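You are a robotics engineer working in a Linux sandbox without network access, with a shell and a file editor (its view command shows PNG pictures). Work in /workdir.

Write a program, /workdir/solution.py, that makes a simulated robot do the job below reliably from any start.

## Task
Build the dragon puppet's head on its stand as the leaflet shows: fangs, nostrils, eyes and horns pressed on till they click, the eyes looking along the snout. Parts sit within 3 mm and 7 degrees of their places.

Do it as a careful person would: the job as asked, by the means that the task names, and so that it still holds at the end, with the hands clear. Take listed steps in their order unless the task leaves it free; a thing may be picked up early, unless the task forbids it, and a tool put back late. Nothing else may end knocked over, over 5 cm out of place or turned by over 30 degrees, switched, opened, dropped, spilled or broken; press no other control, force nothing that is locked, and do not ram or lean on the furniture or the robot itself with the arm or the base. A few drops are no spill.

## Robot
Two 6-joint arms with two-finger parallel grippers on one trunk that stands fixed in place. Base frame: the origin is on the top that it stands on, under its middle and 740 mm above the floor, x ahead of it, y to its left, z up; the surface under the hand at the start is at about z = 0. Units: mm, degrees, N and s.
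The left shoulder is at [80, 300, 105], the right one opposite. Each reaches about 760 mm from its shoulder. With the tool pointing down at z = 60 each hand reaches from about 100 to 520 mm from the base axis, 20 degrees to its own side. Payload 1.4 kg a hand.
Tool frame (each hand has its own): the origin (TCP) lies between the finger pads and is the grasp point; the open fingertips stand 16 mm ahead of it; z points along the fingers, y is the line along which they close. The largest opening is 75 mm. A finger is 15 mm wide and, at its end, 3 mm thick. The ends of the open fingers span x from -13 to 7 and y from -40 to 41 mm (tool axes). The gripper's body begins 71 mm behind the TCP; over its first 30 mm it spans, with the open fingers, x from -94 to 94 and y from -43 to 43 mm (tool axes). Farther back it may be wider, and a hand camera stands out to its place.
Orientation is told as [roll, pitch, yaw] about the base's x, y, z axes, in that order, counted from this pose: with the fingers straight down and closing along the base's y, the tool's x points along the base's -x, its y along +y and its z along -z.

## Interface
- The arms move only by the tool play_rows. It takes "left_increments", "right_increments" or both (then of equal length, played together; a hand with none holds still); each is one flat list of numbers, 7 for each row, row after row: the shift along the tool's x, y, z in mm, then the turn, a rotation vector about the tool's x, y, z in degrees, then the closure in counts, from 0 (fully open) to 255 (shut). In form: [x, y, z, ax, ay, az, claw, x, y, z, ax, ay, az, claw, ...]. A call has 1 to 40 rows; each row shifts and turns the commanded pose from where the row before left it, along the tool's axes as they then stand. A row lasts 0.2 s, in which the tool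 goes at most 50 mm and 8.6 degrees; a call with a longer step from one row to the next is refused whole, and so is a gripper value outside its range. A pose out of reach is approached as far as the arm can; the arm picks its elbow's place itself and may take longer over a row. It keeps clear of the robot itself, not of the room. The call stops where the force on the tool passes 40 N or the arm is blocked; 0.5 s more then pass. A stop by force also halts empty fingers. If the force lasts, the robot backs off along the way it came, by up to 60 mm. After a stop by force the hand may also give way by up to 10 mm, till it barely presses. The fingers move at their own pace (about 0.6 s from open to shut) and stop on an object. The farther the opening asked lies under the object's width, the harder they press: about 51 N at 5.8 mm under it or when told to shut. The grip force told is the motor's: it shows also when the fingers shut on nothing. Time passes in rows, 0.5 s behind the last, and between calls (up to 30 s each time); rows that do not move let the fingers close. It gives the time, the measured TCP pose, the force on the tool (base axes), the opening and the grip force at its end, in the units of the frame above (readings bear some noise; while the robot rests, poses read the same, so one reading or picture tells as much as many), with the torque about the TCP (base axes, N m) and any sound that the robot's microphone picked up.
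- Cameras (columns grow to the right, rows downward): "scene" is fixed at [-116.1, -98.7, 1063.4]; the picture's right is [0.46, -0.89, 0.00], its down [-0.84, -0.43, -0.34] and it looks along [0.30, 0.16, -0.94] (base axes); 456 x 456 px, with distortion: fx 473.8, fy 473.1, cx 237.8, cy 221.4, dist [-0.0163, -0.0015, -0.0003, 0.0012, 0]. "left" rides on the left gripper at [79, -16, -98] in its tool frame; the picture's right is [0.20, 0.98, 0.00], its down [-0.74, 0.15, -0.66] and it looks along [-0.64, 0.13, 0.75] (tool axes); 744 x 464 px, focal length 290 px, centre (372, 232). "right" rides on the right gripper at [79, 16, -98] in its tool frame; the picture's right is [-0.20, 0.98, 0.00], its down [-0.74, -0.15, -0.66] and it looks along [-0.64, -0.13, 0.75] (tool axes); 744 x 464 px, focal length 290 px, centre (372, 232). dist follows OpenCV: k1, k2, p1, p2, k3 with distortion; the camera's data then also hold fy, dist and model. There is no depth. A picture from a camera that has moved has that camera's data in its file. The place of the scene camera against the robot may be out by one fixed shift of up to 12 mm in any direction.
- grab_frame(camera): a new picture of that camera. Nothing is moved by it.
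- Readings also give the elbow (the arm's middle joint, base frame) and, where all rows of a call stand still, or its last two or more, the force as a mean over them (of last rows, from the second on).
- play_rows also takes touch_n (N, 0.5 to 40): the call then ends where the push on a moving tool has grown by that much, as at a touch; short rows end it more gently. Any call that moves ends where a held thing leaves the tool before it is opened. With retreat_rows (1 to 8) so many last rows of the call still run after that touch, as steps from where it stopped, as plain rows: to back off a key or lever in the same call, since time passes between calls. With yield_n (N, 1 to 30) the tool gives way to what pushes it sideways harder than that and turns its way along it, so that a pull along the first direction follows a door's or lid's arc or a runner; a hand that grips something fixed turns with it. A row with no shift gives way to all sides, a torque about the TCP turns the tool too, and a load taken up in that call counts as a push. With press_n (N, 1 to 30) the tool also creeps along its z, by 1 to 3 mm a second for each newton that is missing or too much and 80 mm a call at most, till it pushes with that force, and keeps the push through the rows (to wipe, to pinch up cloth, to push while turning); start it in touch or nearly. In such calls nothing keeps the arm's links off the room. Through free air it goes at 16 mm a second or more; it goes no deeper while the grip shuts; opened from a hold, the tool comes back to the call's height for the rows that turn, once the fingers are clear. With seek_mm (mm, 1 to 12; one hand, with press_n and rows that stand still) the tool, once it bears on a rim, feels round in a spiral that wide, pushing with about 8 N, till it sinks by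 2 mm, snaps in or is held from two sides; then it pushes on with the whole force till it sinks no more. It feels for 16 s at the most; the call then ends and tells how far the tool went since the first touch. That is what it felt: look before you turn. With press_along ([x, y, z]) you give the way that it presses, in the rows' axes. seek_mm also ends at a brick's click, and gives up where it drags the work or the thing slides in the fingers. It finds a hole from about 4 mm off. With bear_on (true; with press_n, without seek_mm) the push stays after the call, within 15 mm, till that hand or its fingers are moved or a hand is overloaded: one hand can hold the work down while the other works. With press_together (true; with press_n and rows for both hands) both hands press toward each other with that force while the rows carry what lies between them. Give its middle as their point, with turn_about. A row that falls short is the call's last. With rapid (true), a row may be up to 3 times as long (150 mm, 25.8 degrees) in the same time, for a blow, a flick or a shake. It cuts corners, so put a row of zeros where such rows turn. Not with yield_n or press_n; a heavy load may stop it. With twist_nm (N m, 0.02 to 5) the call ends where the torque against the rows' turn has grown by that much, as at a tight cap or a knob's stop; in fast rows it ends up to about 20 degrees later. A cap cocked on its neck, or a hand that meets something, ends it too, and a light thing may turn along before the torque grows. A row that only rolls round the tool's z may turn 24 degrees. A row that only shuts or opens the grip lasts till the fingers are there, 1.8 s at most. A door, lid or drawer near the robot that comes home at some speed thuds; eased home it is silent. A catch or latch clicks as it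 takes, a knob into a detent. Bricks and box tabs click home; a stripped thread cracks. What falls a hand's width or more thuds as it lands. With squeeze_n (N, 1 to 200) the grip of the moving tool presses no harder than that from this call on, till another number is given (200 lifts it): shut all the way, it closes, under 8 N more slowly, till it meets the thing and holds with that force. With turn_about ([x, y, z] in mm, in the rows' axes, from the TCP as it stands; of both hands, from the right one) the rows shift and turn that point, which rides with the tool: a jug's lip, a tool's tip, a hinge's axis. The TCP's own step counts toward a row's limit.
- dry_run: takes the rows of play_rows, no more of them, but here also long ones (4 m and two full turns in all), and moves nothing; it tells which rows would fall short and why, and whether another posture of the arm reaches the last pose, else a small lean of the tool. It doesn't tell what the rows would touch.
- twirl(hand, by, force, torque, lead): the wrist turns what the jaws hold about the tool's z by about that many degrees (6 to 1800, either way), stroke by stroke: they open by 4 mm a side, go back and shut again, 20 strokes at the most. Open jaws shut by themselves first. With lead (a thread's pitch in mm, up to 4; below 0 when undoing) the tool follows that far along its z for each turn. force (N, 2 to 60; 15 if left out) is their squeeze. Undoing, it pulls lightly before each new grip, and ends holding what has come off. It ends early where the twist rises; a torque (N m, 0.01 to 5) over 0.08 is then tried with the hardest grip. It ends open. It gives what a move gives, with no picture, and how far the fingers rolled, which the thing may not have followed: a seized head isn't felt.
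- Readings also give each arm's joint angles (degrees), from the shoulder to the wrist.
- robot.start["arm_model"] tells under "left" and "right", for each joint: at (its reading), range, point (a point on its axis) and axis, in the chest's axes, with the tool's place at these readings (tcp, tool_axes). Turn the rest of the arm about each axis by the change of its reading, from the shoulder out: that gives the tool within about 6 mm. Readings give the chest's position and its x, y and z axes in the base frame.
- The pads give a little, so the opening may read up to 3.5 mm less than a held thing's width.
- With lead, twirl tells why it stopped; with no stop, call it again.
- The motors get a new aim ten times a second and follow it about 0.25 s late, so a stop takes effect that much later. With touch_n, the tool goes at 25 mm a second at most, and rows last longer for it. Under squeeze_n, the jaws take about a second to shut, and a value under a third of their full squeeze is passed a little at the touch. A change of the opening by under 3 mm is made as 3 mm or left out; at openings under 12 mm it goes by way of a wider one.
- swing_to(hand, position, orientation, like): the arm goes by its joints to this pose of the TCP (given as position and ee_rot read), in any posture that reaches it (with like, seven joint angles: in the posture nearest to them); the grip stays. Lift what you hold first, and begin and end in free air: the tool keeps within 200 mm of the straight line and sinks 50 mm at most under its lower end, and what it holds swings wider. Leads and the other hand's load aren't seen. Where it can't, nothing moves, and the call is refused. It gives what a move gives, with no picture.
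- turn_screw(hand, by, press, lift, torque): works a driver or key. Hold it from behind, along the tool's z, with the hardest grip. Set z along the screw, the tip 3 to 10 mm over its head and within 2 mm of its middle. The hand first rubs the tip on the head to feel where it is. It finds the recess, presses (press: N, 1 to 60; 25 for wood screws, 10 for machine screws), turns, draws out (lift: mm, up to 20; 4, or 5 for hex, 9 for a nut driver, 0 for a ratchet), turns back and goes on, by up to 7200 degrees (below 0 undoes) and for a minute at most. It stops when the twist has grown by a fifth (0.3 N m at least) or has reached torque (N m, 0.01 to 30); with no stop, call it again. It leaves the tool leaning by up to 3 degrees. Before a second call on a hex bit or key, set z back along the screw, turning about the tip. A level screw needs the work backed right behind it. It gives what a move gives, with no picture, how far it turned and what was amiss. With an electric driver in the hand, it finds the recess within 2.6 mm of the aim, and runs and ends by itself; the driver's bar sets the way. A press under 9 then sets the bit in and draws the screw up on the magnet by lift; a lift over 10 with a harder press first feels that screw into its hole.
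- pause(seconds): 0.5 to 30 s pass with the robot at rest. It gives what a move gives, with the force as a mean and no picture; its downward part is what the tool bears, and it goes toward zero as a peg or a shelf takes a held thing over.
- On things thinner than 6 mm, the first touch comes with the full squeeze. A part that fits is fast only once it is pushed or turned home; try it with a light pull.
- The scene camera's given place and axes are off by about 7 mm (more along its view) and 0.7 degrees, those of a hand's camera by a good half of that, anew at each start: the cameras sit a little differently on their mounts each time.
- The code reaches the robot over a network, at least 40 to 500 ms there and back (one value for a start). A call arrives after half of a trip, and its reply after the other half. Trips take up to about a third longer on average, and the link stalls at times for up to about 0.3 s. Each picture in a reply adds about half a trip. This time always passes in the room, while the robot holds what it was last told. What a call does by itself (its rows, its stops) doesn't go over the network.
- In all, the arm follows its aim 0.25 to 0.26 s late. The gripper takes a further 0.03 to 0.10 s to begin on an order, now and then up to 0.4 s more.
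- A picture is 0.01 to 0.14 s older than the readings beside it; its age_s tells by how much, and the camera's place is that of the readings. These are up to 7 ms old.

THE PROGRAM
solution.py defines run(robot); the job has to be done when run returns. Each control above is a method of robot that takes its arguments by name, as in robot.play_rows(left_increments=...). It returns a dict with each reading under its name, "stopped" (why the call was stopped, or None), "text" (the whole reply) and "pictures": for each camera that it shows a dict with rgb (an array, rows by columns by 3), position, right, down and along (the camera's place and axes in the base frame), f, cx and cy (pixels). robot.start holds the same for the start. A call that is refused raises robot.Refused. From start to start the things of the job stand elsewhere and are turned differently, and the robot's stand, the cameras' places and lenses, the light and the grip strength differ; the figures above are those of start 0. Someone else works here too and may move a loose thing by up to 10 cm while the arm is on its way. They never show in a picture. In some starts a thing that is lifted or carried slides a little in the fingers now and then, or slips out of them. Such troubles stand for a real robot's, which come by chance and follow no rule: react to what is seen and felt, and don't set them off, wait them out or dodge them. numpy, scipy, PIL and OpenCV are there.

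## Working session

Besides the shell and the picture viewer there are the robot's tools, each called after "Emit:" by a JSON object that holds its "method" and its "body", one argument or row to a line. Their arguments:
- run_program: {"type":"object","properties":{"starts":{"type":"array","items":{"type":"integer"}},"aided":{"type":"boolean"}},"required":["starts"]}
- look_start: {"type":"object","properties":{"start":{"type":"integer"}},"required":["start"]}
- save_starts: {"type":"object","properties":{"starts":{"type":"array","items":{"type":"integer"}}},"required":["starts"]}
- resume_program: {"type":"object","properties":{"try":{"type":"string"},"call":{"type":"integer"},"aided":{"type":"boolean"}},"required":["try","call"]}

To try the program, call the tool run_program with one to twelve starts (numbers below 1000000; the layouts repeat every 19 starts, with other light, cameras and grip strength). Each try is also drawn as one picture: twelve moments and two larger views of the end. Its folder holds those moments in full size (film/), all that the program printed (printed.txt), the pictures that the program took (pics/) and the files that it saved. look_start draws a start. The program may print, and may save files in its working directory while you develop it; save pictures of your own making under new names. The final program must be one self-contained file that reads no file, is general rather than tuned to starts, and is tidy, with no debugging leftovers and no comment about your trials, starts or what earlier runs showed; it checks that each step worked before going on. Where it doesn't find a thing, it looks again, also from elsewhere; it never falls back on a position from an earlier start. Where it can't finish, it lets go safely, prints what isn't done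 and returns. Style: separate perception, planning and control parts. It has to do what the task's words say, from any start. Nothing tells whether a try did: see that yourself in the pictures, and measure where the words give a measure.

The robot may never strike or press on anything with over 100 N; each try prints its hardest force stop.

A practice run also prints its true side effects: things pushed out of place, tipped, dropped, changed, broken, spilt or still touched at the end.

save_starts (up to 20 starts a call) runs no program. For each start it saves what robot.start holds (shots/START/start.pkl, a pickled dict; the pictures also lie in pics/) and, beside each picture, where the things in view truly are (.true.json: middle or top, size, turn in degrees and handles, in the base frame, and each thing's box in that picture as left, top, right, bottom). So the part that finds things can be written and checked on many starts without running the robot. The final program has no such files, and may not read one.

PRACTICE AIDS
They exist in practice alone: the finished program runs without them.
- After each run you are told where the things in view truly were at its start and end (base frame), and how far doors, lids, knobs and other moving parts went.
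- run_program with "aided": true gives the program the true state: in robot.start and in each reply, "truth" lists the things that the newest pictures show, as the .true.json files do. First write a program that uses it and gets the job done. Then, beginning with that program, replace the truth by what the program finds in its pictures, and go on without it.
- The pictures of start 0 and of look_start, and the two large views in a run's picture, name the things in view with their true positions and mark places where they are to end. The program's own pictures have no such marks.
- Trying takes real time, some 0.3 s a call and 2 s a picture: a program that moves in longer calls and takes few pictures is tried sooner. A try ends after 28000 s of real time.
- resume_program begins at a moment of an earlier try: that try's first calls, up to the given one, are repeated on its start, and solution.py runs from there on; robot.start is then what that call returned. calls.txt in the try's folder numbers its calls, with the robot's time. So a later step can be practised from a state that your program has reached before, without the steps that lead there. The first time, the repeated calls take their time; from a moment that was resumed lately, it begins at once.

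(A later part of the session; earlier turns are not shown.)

```bash
cd /workdir && cat src/d_search.py; cat tail_b.py
```

```text
# ======================================================================
# Perception: finding things by their paint
# ======================================================================

def grid(*ranges):
    return np.stack(np.meshgrid(*ranges, indexing="ij"), -1)


def covered(view, bodies, margin=2):
    """The pixels that the bodies cover."""
    mask, back = np.zeros(view.image.shape[:2], np.uint8), inverse(view.frame.pose())
    for body in bodies:
        local = back @ body.pose()
        for hull in body.shape.hulls:
            start, end = (apply(local, points) for points in hull.ends)
            cut = (start[:, 2] > 12) != (end[:, 2] > 12)
            share = (12 - start[cut, 2:]) / (end[cut, 2:] - start[cut, 2:])
            points = np.vstack([start[start[:, 2] > 12], end[end[:, 2] > 12], start[cut] + share * (end - start)[cut]])
            if len(points) > 2:
                pixels = np.clip(view.focal * points[:, :2] / points[:, 2:] + view.middle, -3e4, 3e4)
                cv2.fillConvexPoly(mask, cv2.convexHull(pixels.round().astype(np.int32)), 1)
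    return cv2.dilate(mask, np.ones((2 * margin + 1,) * 2, np.uint8)) > 0


class Witnesses:
    """Views that are asked which paint lies at a point. They say nothing where a known body is in the way."""

    def __init__(self, views, ground=()):
        self.views = views
        self.masks = [covered(view, [body for body in view.bodies if body not in ground]) for view in views]

    def add(self, body):
        for view, mask in zip(self.views, self.masks):
            view.bodies.append(body)
            mask |= covered(view, [body])

    def tints(self, points):
        """For each view: which of the points it shows, their tints and the weight of its word."""
        for view, mask in zip(self.views, self.masks):
            pixels, depth = view.project(points)
            shown = np.nonzero(view.frames(pixels, depth, 1) & (depth < 650))[0]
            columns, rows = pixels[shown].round().astype(int).T
            free = ~mask[rows, columns]
            yield shown[free], tint(view.image[rows[free], columns[free]]), np.minimum(300 / depth[shown[free]], 1.5)

    def painted(self, points, paints):
        """How sure it is (0 to 1) that each point lies in something of these paints."""
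        flat = points.reshape(-1, 3)
        total, count = np.full(len(flat), 0.7 * math.log(0.3)), np.full(len(flat), 0.7)
        for shown, tints, weight in self.tints(flat):
            like = np.max([likeness(tints, paint) for paint in paints], 0)
            total[shown] += weight * np.log(0.15 + 0.85 * like)
            count[shown] += weight
        return np.exp(total / count).reshape(points.shape[:-1])


@functools.cache
def probes(kind):
    """The size of the cells in which a kind is looked for, points in its bulk, and points just beside it."""
    shape, paints = SHAPES[kind], LOOKS[kind].paints
    cell = float(np.clip(shape.radius / 20, 1.5, 5.0))
    hulls = [hull for hull in shape.hulls if hull.paint in paints] or shape.hulls
    skin = np.vstack([hull.skin(1.2 * cell) for hull in hulls])
    inside = np.vstack([hull.inside + (hull.skin(2 * cell) - hull.inside) * np.maximum(0, 1 - 0.8 * cell / hull.half)
                        for hull in hulls])
    around = np.vstack([skin + 1.7 * cell * unit(RANDOM.normal(size=skin.shape)) for _ in range(8)])
    around = RANDOM.permutation(around[shape.outside(around) > 1.1 * cell])[:500]
    beside = [around[(around @ up > (shape.points @ up).min()) & (shape.outside(around - 2.2 * cell * up) > 0.3 * cell)][:80]
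              for up in LOOKS[kind].ups]
    return cell, RANDOM.permutation(inside)[:110], beside


def sightings(witnesses, kind, cells, ground):
    """Places among cells (a level grid) that show the kind's paint, the likeliest first."""
    floor = cells + ground(cells)[..., None] * Z
    sure = np.max([witnesses.painted(floor + height * Z, LOOKS[kind].paints) for height in LOOKS[kind].levels], 0)
    shape, spacing = SHAPES[kind], norm(cells[1, 0] - cells[0, 0])
    sure = cv2.GaussianBlur(sure, (0, 0), max(0.4, (shape.high - shape.low).min() / 5 / spacing))
    places = []
    while sure.max() > 0.38 and len(places) < 12:
        place = peak = floor[np.unravel_index(sure.argmax(), sure.shape)]
        for _ in range(3):
            weight = np.maximum(sure - 0.36, 0) * (norm((floor - place)[..., :2]) < shape.radius + 3)
            place = (floor * weight[..., None]).sum((0, 1)) / weight.sum()
        places.append(place)
        sure[np.minimum(*(norm((floor - point)[..., :2]) for point in (place, peak))) < 0.8 * shape.radius + 7] = 0
    return places


def guesses(witnesses, kind, place, ground, reach):
    """The poses within reach of a place at which the kind fills its paint best."""
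    shape, (paints, ups, lifts, _) = SHAPES[kind], LOOKS[kind]
    cell, inside, beside = probes(kind)
    half = shape.radius + reach + 3 * cell
    across = np.arange(-half, half + cell, cell)
    origin = np.array([place[0] - half, place[1] - half, -2 * cell])
    tall = max(np.ptp(shape.points @ up) for up in ups) + max(lifts) + place[2] + 14 + 5 * cell
    sure = witnesses.painted(grid(across + place[0], across + place[1], np.arange(0, tall, cell) + origin[2]), paints)
    steps = np.arange(-7, 8) * math.ceil(reach / cell / 7)
    steps = grid(steps, steps, [0]).reshape(-1, 3)
    centres = np.r_[place[:2], 0] + steps[norm(steps) * cell <= reach] * cell
    yaws = turns_about(Z, np.arange(0, 360, float(np.clip(100 * cell / shape.radius, 5, 15))))
    strides = np.array(sure.strides) // sure.itemsize
    options = []
    for (number, up), lift in itertools.product(enumerate(ups), lifts):
        rotations = yaws @ turn_onto(up, Z)
        middles = centres + (ground(centres) + lift + shape.centre @ up - (shape.points @ up).min())[:, None] * Z
        base = ((middles - origin) / cell).round().astype(int) @ strides
        offsets = [((points - shape.centre) @ rotations.transpose(0, 2, 1) / cell).round().astype(int) @ strides
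                   for points in (inside, beside[number])]
        filled, spilt = (sure.take(offset[:, None] + base[:, None], mode="clip").mean(-1) for offset in offsets)
        score = np.where(filled > 0.4, filled - 0.7 * spilt, 0)
        for index in np.nonzero(score.max(1) > 0)[0]:
            middle = middles[score[index].argmax()]
            options.append((score[index].max(), number, pose(rotations[index], middle - rotations[index] @ shape.centre)))
    options.sort(key=lambda option: -option[0])
    chosen = []
    for score, number, frame in options:
        if score < 0.55 * options[0][0] or len(chosen) == 7:
            break
        rivals = [other for same, other in chosen if same == number or len(ups) > 5]
        if sum(same == number for same, _ in chosen) < 2 and all(unlikeness(kind, frame, other) > 0.25 for other in rivals):
            chosen.append((number, frame))
    return [frame for _, frame in chosen]


def unlikeness(kind, a, b):
    """How far apart two poses of a kind are, in its own radii, leaving out turns that change nothing."""
    shape = SHAPES[kind]
    ends = shape.centre + shape.radius * (np.array([Z, -Z]) if kind in TURNED else np.eye(3))
    return min(norm(apply(a, ends) - apply(b @ same, ends)).max() for same in sameness(kind)) / shape.radius


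def loose_body(kind, frame, turns=10.0, shift=8.0):
    return Body(kind, SHAPES[kind], Frame(frame, Unknown([turns] * 3 + [shift] * 3), SHAPES[kind].centre))


def try_fit(views, body, widths=(6, 4, 2.5)):
    """Fits a body that the views do not know yet, and gives its outlines. The views stay as they were."""
    plays = [view.tool.play for view in views]
    before = [play.value for play in plays]
    for view in views:
        view.bodies.append(body)
    found = adjust(views, [body], [body.frame.error] + plays, widths, most=120)
    for view, play, value in zip(views, plays, before):
        view.bodies.remove(body)
        play.value = value
    return found


def afloat(body, ground):
    """How far a body's lowest point is over the ground."""
    points = apply(body.pose(), body.shape.points)
    return (points[:, 2] - ground(points)).min()


def rate(views, body, ground, widths):
    """Fits a body and sets its merit: how well it agrees with the views and lies as such a thing does."""
    found = try_fit(views, body, widths)
    astray = min(abs(afloat(body, ground) - lift) for lift in LOOKS[body.kind].lifts)
    body.merit = agreement(found) + 0.03 * (body.pose()[2, 2] > 0.9) - 0.03 * np.clip(astray - 2.5, 0, 5)
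    body.sure = body.kind != "eye" or sum((o.agreeing() & (o.paints == "iris")).sum() for o in found) > 14
    return body


def nearest_views(witnesses, point, count):
    """The views that show a point best."""
    shown = [(-weight[0], index) for index, (seen, _, weight) in enumerate(witnesses.tints(point[None])) if len(seen)]
    return [witnesses.views[index] for _, index in sorted(shown)[:count]]


def turn_gaze(views, body):
    """Spins an eye about its neck till its iris lies where the views show one."""
    ring = apply(pose(turn_onto(Z, GAZE), EYE_MIDDLE), level(circle(5.5, count=12), 10.5))
    spun = body.pose() @ poses(turns_about(Z, np.arange(0, 360, 8.0)), np.zeros(3))
    points = ring @ spun[:, :3, :3].transpose(0, 2, 1) + spun[:, None, :3, 3]
    score = np.zeros(len(spun))
    for view in views:
        pixels, depth = view.project(points)
        facing = (unit(points - apply(body.pose(), EYE_MIDDLE)) * unit(view.eye() - points)).sum(-1) > 0.25
        tints = tint(view.colours(pixels))
        score += ((likeness(tints, "iris") - 0.5 * likeness(tints, "white")) * facing * view.frames(pixels, depth)).sum(1)
    return loose_body("eye", spun[score.argmax()])


def recognise(witnesses, kind, place, ground, reach):
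    """The body of this kind that suits the pictures best near a place, or None. Its merit is 0 to 1."""
    first = max(6.0, 2.4 * probes(kind)[0])
    options = []
    for frame in guesses(witnesses, kind, place, ground, reach):
        body = loose_body(kind, frame)
        views = nearest_views(witnesses, body.centre(), 7)
        if kind == "eye":
            body = turn_gaze(views, body)
        options.append(rate(views, body, ground, np.geomspace(first, 2.5, 3 + (first > 8))))
    return max(options, key=lambda body: body.merit, default=None)


def discover(witnesses, wanted, cells, ground):
    """Bodies among the cells, up to the wanted number of each of some look-alike kinds. The witnesses learn them."""
    options = [recognise(witnesses, kind, place, ground, 6 + 0.5 * SHAPES[kind].radius)
               for kind in wanted if wanted[kind]
               for place in sightings(witnesses, kind, cells, ground)[:sum(wanted.values()) + 3]]
    bodies = []
    for body in sorted(filter(None, options), key=lambda body: -body.merit):
        apart = all(other.shape.outside(apply(inverse(other.pose()) @ body.pose(), probes(body.kind)[1])).min() > -0.5
                    for other in bodies)
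        if body.merit > 0.28 and apart and sum(other.kind == body.kind for other in bodies) < wanted[body.kind]:
            bodies.append(body)
            witnesses.add(body)
    return bodies


def find_leaflet(views, mat):
    """The leaflet, which leans somewhere behind the mat, or None."""
    options = []
    for x, y in itertools.product((35, 90), (0, -70, 70, -140, 140)):
        body = loose_body("leaflet", mat @ pose(turn(30 * Y), [MAT_HALF[0] + x, y, -MAT_TOP]))
        body.frame.error = Unknown([0.01, 2, 6, 40, 60, 1])
        body.merit = agreement(try_fit(views, body, (30, 18, 10, 5, 3)))
        options.append(body)
        if body.merit > 0.4:
            break
    return max((body for body in options if body.merit > 0.25), key=lambda body: body.merit, default=None)


def wooden_blocks(witnesses, cells):
    """Boxes round whatever wood stands on the cells (a level grid) and is not a known body."""
    heights = np.arange(3.0, 46.0, 3.0)
    wood = witnesses.painted(cells[:, :, None] + heights[:, None] * Z, ("wood",)) > 0.55
    tops = np.where(wood[..., :2].any(-1), 3.0 + 3.0 * wood.sum(-1), 0)
    count, labels = cv2.connectedComponents(cv2.dilate((tops > 0).astype(np.uint8), np.ones((3, 3), np.uint8)))
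    boxes = []
    for label in range(1, count):
        inside = (labels == label) & (tops > 0)
        if inside.sum() > 3 and np.percentile(tops[inside], 75) > 7:
            centre, size, yaw = cv2.minAreaRect(cells[inside][:, :2].astype(np.float32))
            x, y = np.array(size) / 2 + 2.5
            shape = Shape([Hull(block(-x, x, -y, y, 0, np.percentile(tops[inside], 75) + 2))])
            boxes.append(Body("block", shape, Frame(pose(turn(yaw * Z), [*centre, cells[0, 0, 2]]))))
    return boxes
import builtins,time
_T0=time.time(); _LIMIT=75*60; _F=[None]; _EV=[]
def print(*a,**k):
    if _F[0] is None: _F[0]=open('trace.txt','a')
    builtins.print(*a,**k,file=_F[0],flush=True)
def _wrap(cls,name,after=None,before=None):
    f=getattr(cls,name)
    def g(s,*a,**k):
        if before: before(s,*a)
        r=f(s,*a,**k)
        if after: after(s,r,*a)
        return r
    setattr(cls,name,g)
_B=[None]; _P=[]
def _show(f,tag):
    o=f.offset(); say(f.hands,' ',tag,o[:3,3].round(1),turn_vector(o).round(1),'F',f.arm.force.round(),f.hands.rig.sounds or '')
def _plan(s,c,*a): say(_B[0],s.kind,c.side,c.to,round(c.cost,1),'lean',round(angle_between((c.start@c.grip.tools)[:3,2],-Z)),round(angle_between((c.goal@c.grip.tools)[:3,2],-Z)),'w',c.grip.widths,c.grip.openings,'at',c.start[:3,3].round(),'to',c.goal[:3,3].round())
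_wrap(Fitting,'align',lambda f,r:_show(f,'aligned')); _wrap(Fitting,'lower',lambda f,r:_show(f,'lowered')); _wrap(Fitting,'wiggle',lambda f,r,h:_show(f,'wiggled'))
_wrap(Fitting,'press',lambda f,r:(_show(f,'pressed'),print('    ',*_P),_P.clear()))
_wrap(Arm,'push',lambda s,r,*a:_P.append(f'{s.side[0]}{norm(s.force):.0f}@{forward(s.side,s.joints)[0][2,3]:.1f}'))
_wrap(CarryPlanner,'plan',_plan); _wrap(CarryPlanner,'plan_press',_plan)
_wrap(Hands,'nudge',before=lambda b,body,side,tool,shift:say(b,'NUDGE',body.kind,side,body.centre().round(),shift.round()))
_wrap(Builder,'sweep',lambda b,r,*a:say(b,'SWEPT',len(r)))
_wrap(World,'search',lambda w,r,*a:print('  missing',dict(w.missing())))
_wrap(World,'lose',lambda w,r,*a:say(_B[0],'LOST',a[0],a[1].round()))
def _heard(s,r,*a):
    if r.get('heard') and r['heard']!='snap' or r.get('stopped'): say(_B[0],'EVENT',r.get('heard'),r.get('stopped'))
_wrap(Rig,'call',_heard)
def _index(seat): return [i for i,s in enumerate(SEATS) if s is seat][0]
def _before(b,seat):
    checkpoint(b,f's{_index(seat)}')
    if time.time()-_T0>_LIMIT: raise TimeoutError('dev limit')
_wrap(Builder,'advance',before=_before)
def through(b,last=99):
    _B[0]=b; w=b.world
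    try:
        if w.stand is None: b.survey()
        for seat in b.undone():
            if _index(seat)>last: return
            n=b.rig.robot.n
            try: b.mount(seat); _EV.append(f'{seat.kind[:2]}{b.rig.robot.n-n}')
            except Trouble as t:
                say(b,'GAVE UP',t); _EV.append(f'{seat.kind.upper()}!{b.rig.robot.n-n}'); b.leave()
                if seat.kind in ('jaw','skull'): return
        b.review_head(); b.leave()
    except Exception as e:
        _EV.append(repr(e)[:80]); raise
    finally: builtins.print(*_EV,f'{(time.time()-_T0)/60:.0f}min')
run=guarded(lambda b,extra:through(b))
```

```bash
cd /workdir && cat st.py | head -40; cat al.py; cat tmp/k.py; grep -h -B1 -A1 wiggled runs/025_start*/trace.txt | grep -v '^--' | cut -c1-110 | head -60
```

```text
"st.py BATCH : outcome of lowering per kind"
import sys,glob,re,collections
out=collections.defaultdict(list); msgs=collections.Counter()
for f in sorted(glob.glob(f'runs/{sys.argv[1]}_start*/trace.txt')):
    kind=None; w=''
    for l in open(f):
        m=re.match(r'\[\d+\] (\w+) (left|right) seat [\d.]+ lean \d+ (\d+)',l)
        if m: kind=m[1]; w=''
        if 'wiggled' in l: w='w'
        if 'lowered' in l: out[kind].append(f"{float(l.split('[')[2].split(']')[0].split()[2]):.0f}{w}")
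        m=re.match(r'(\w+): (.*)',l)
        if m: msgs[m[1]+': '+re.sub('left|right','X',m[2])[:50]]+=1
for k,v in out.items(): print(k,*v)
print(*[f'{n}x {m};' for m,n in msgs.most_common()])
"al.py RUNGLOB : the align pictures of logged tries, for trying ways to fit them offline"
import sys,re; from rp import *
DY={2:195,4:195,16:195,1:-5,10:-5,14:-5,8:-55,15:-105,12:45}
def cases(pattern,kinds=None):
    for d in sorted(glob.glob('runs/'+pattern)):
        run=d[5:]; r=Replay(run); ends=[int(m[1]) for m in re.finditer(r'\[(\d+)\]   aligned',open(d+'/trace.txt').read())]
        cks=sorted((int(f.split('ck_')[1].split('_')[0]),f) for f in glob.glob(d+'/ck_*_s*'))
        for end in ends:
            n,f=[c for c in cks if c[0]<end][-1]; seat=SEATS[int(f.split('_s')[-1][:-4])]
            if kinds and seat.kind not in kinds: continue
            b=load_state(open(f,'rb').read(),r)[0]; w=b.world; w.mishaps=collections.defaultdict(list)
            arm=next(a for a in b.arms.values() if w.held[a.side]); held=w.held[arm.side]
            if held.kind!=seat.kind or held.tries: continue
            def shots(r=r,n=n,end=end,b=b,arm=arm,seat=seat):
                for i in range(n-r.first,end-r.first):
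                    name,k,rep=r.log[i]
                    if name=='play_rows':
                        for a in b.arms.values(): a.read(rep)
                    else:
                        a=b.arms[k['camera']]; T=rep['truth']; want=b.world.seat_pose(seat)[:3,3]
                        t=min((t for t in T if seat.kind in t['name']),key=lambda t:norm(np.array(t['centre'])-b.tool(arm)[:3,3]),default=None)
                        base=[t for t in T if seat.base in t['name']]
                        yield i+r.first+1,b.world.hand_view(r.reply(i)['pictures'][a.side],a,b.other(a)),t,base[0] if base else None
            yield run,b,arm,seat,shots()
def error(b,arm,seat,t,base):
    "estimate minus truth: lateral, height, tilt"
    w=b.world; P=b.tool(arm)@w.held[arm.side].in_hand(); sh=SHAPES[seat.kind]; B=w.base(seat)
    if not t or not base: return None
    mid=lambda s:(s.high+s.low)/2
    e=apply(P,mid(sh))-apply(B.pose(),mid(B.shape)); e=turn((base['yaw']%180-np.degrees(np.arctan2(*B.pose()[1::-1,0]))%180)*Z)@e if abs(base['yaw']%180-90)>2 else turn((90-np.degrees(np.arctan2(*B.pose()[1::-1,0])))*Z)@e
    return np.r_[e-(np.array(t['centre'])-base['centre']),angle_between(P[:3,2],Z)-t['tilt']]
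import sys; sys.path.insert(0,'.')
from al import *
out=collections.defaultdict(list)
for run,b,arm,seat,shots in cases(sys.argv[1],('fang','nostril','horn','eye','ear','crest')):
    w=b.world; base=w.base(seat); held=w.held[arm.side]; views=[]; row=[]
    for k,(n,v,t,bt) in enumerate(shots):
        views=views[-5:]+[v]
        if k>=2 and k%2==0: continue
        found=w.fit(views,[base],WIDE_SEARCH if k==0 else WIDE_SEARCH[1:] if k==1 else (4,2.5,2))
        if k in(1,3):
            ag=[agreement([o for o in found if o.view is u and o.body.kind==seat.kind and o.body in u.loads]) for u in views[-2:]]
            e=error(b,arm,seat,t,bt); keep=held.error.value; held.error.value=0*keep; e0=error(b,arm,seat,t,bt); held.error.value=keep
            if k==3 and e is not None: print(run[9:],n,seat.kind[:3],'prior',e0.round(1),'fit',e.round(1),np.round(ag,2),flush=True)
        if k==3: break
[298]   aligned [-0.6  0.3  9.3] [ 0.  -0.5  0.1] F [-0.  0.  0.] 
[300]   wiggled [-2.6 -1.1  5.4] [0.4 1.4 0.1] F [-3.  1.  3.] 
[301]   lowered [-1.6  0.2  5.5] [0.3 1.2 0. ] F [-1.  1.  2.] 
[583]   aligned [ 0.6  0.4 20.3] [-0.1 -0.1  0.1] F [-0. -0. -2.] 
[585]   wiggled [ 1.3 -0.3 17. ] [-0.4 -0.4 -0.2] F [1. 1. 2.] 
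[586]   lowered [ 1.2 -0.2 17.3] [-0.7 -0.6 -0.2] F [-1.  0.  1.] 
[1074]   aligned [-0.2  0.1 12.5] [-0.  -0.1 -0. ] F [ 0. -0.  0.] 
[1076]   wiggled [-3.8  1.1 10.7] [1.  1.3 0.2] F [-1. -1.  1.] 
[1077]   lowered [-2.9  2.  10.4] [1.1 1.2 0.1] F [-1. -0.  2.] 
[1279]   aligned [ 0.2 -0.1 10.7] [-0.2  1.  -0.2] F [ 0. -0.  1.] 
[1281]   wiggled [ 0.8 -0.5  1.3] [ 0.4 -0.3  0.1] F [ 2. -1.  2.] 
[1282]   lowered [ 0.7 -0.5  1. ] [ 0.3 -0.2 -0.1] F [0. 0. 2.] 
[572]   aligned [-0.1 -0.2  8.3] [-0.4  1.2  0. ] F [-0.  0.  0.] 
[574]   wiggled [-1.9  0.3  4.3] [0.4 1.  0.5] F [-2.  2.  1.] 
[575]   lowered [-1.7  0.5  4.1] [0.6 0.9 0.6] F [-2.  1.  3.] 
[835]   aligned [ 0.2  0.1 12.9] [ 0.2 -0.  -0.1] F [-0.  0. -0.] 
[837]   wiggled [-0.9 -1.5  3.1] [-0.   0.2 -0.2] F [-0. -1. -1.] 
[838]   lowered [-1.1 -1.2 -0.5] [-0.   0.2 -0.1] F [1. 1. 3.] 
[1129]   aligned [0.3 0.3 9.3] [ 0.3 -0.   0.3] F [ 0. -1.  1.] 
[1131]   wiggled [-0.7 -0.2  1. ] [-0.5  0.5 -0.1] F [-1.  2. -1.] 
[1132]   lowered [-0.3 -0.3  1. ] [-0.3  0.3 -0.1] F [-2.  2. -1.] 
[236]   aligned [ 0.  -1.4  8.6] [ 0.3  0.3 -0.5] F [-1. -2.  8.] 
[238]   wiggled [ 7.  -6.8  8.1] [ 2.1  1.3 -0.3] F [-1.  1.  2.] 
[239]   lowered [ 7.1 -6.7  8.1] [ 2.1  1.3 -0.6] F [-1.  1.  2.] 
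[99]   aligned [-0.1 -0.6 11.7] [-0.2  0.2 -0.2] F [ 0.  0. -2.] 
[101]   wiggled [-1.5 -4.8  9.9] [-1.6  0.6  0. ] F [-1.  1.  1.] 
[102]   lowered [-1.5 -4.6  9.8] [-1.5  0.6  0. ] F [2. 1. 3.] 
[346]   aligned [ 0.5 -0.1  8.1] [0.3 0.  0.1] F [0. 0. 1.] 
[348]   wiggled [0.6 0.3 1.4] [ 0.6 -0.5 -0.2] F [ 1. -0. -0.] 
[349]   lowered [1.  0.1 1.4] [ 0.6 -0.5 -0.3] F [-0. -1.  1.] 
[442]   aligned [-0.  -0.1  8.8] [ 0.1  0.4 -0.3] F [0. 1. 0.] 
[444]   wiggled [2.1 0.8 3.7] [ 0.  -0.9  0.5] F [-1. -1.  3.] 
[445]   lowered [2.4 1.1 3.7] [ 0.  -1.   0.7] F [-2.  1.  4.] 
[693]   aligned [-0.3  0.4 49.7] [-0.3  0.8  0.1] F [ 1. -1. -0.] 
[695]   wiggled [-0.3  0.4 45.4] [0.7 0.5 0.1] F [-1.  0.  1.] 
[696]   lowered [-1.4  0.7 45.3] [1.1 0.7 0.4] F [-2.  0. -1.] 
[937]   aligned [ 0.3 -0.2  8.9] [-0.2  0.6  0.1] F [-0. -0. -0.] 
[939]   wiggled [-0.3 -0.7  7. ] [-1.8  0.8 -0.3] F [-1. -1.  1.] 
[940]   lowered [-0.5 -1.7  6.9] [-1.7  0.9 -0.2] F [-1. -2.  2.] 
[954]   aligned [-0.2  0.4  8.7] [-1.1 -0.1  0. ] F [ 1. -1.  1.] 
[956]   wiggled [-0.4 -2.6  7. ] [-1.4  1.   0. ] F [-1. -2.  2.] 
[957]   lowered [-0.3 -2.7  7. ] [-1.6  0.9 -0. ] F [-1. -0.  2.] 
[999]   aligned [0.1 0.6 8.9] [-0.1 -0.4 -0.3] F [-1. -1. -1.] 
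[1001]   wiggled [-0.1 -1.4  5.6] [-1.3  0.6 -0.1] F [-0. -1.  1.] 
[1002]   lowered [ 0.2 -2.7  5.5] [-1.1  0.5 -0. ] F [ 0. -2.  1.] 
[1490]   aligned [-0.2 -0.6  9.3] [0.3 0.  0.1] F [-0. -0. -1.] 
[1492]   wiggled [-0.  -1.1  2.5] [-0.3 -0.4 -0.2] F [-1.  0. -0.] 
[1493]   lowered [ 0.2 -0.5  2.1] [-0.7 -0.4 -0. ] F [ 0. -0.  1.] 
[1559]   aligned [ 0.1 -0.3 10. ] [-0.3  0.1  0. ] F [-1. -1. -0.] 
[1561]   wiggled [1.7 0.5 8.8] [ 0.5 -0.7 -0.1] F [2. 1. 4.] 
[1562]   lowered [1.6 0.5 8.5] [ 0.6 -0.9  0.1] F [1. 2. 4.] 
[251]   aligned [ 0.1 -0.7  8.8] [ 0.3 -0.8 -0.3] F [1. 0. 1.] 
[253]   wiggled [ 0.4 -0.5  0.9] [-0.3 -0.5  0.2] F [-0. -1.  0.] 
[254]   lowered [ 1.3 -0.   0.8] [-0.3 -0.6  0.2] F [-2. -2.  2.] 
[407]   aligned [-0.5  0.2  8.3] [-0.1 -0.8  0. ] F [ 0. -1.  0.] 
[409]   wiggled [-0.  -0.8  1.2] [-0.   0.3 -0.3] F [-0. -2. -0.] 
[410]   lowered [ 0.1 -0.7  1.4] [-0.3  0.3 -0.2] F [-0.  2.  0.] 
[558]   aligned [ 0.4 -0.2  8.1] [-0.2 -0.3  0.2] F [-1. -2.  0.] 
[560]   wiggled [-2.1  1.2  1.1] [ 0.1  0.4 -0.5] F [-1. -3. -0.] 
[561]   lowered [-0.2 -0.4  1.4] [-0.   0.3 -0.3] F [ 0. -0. -1.] 
```

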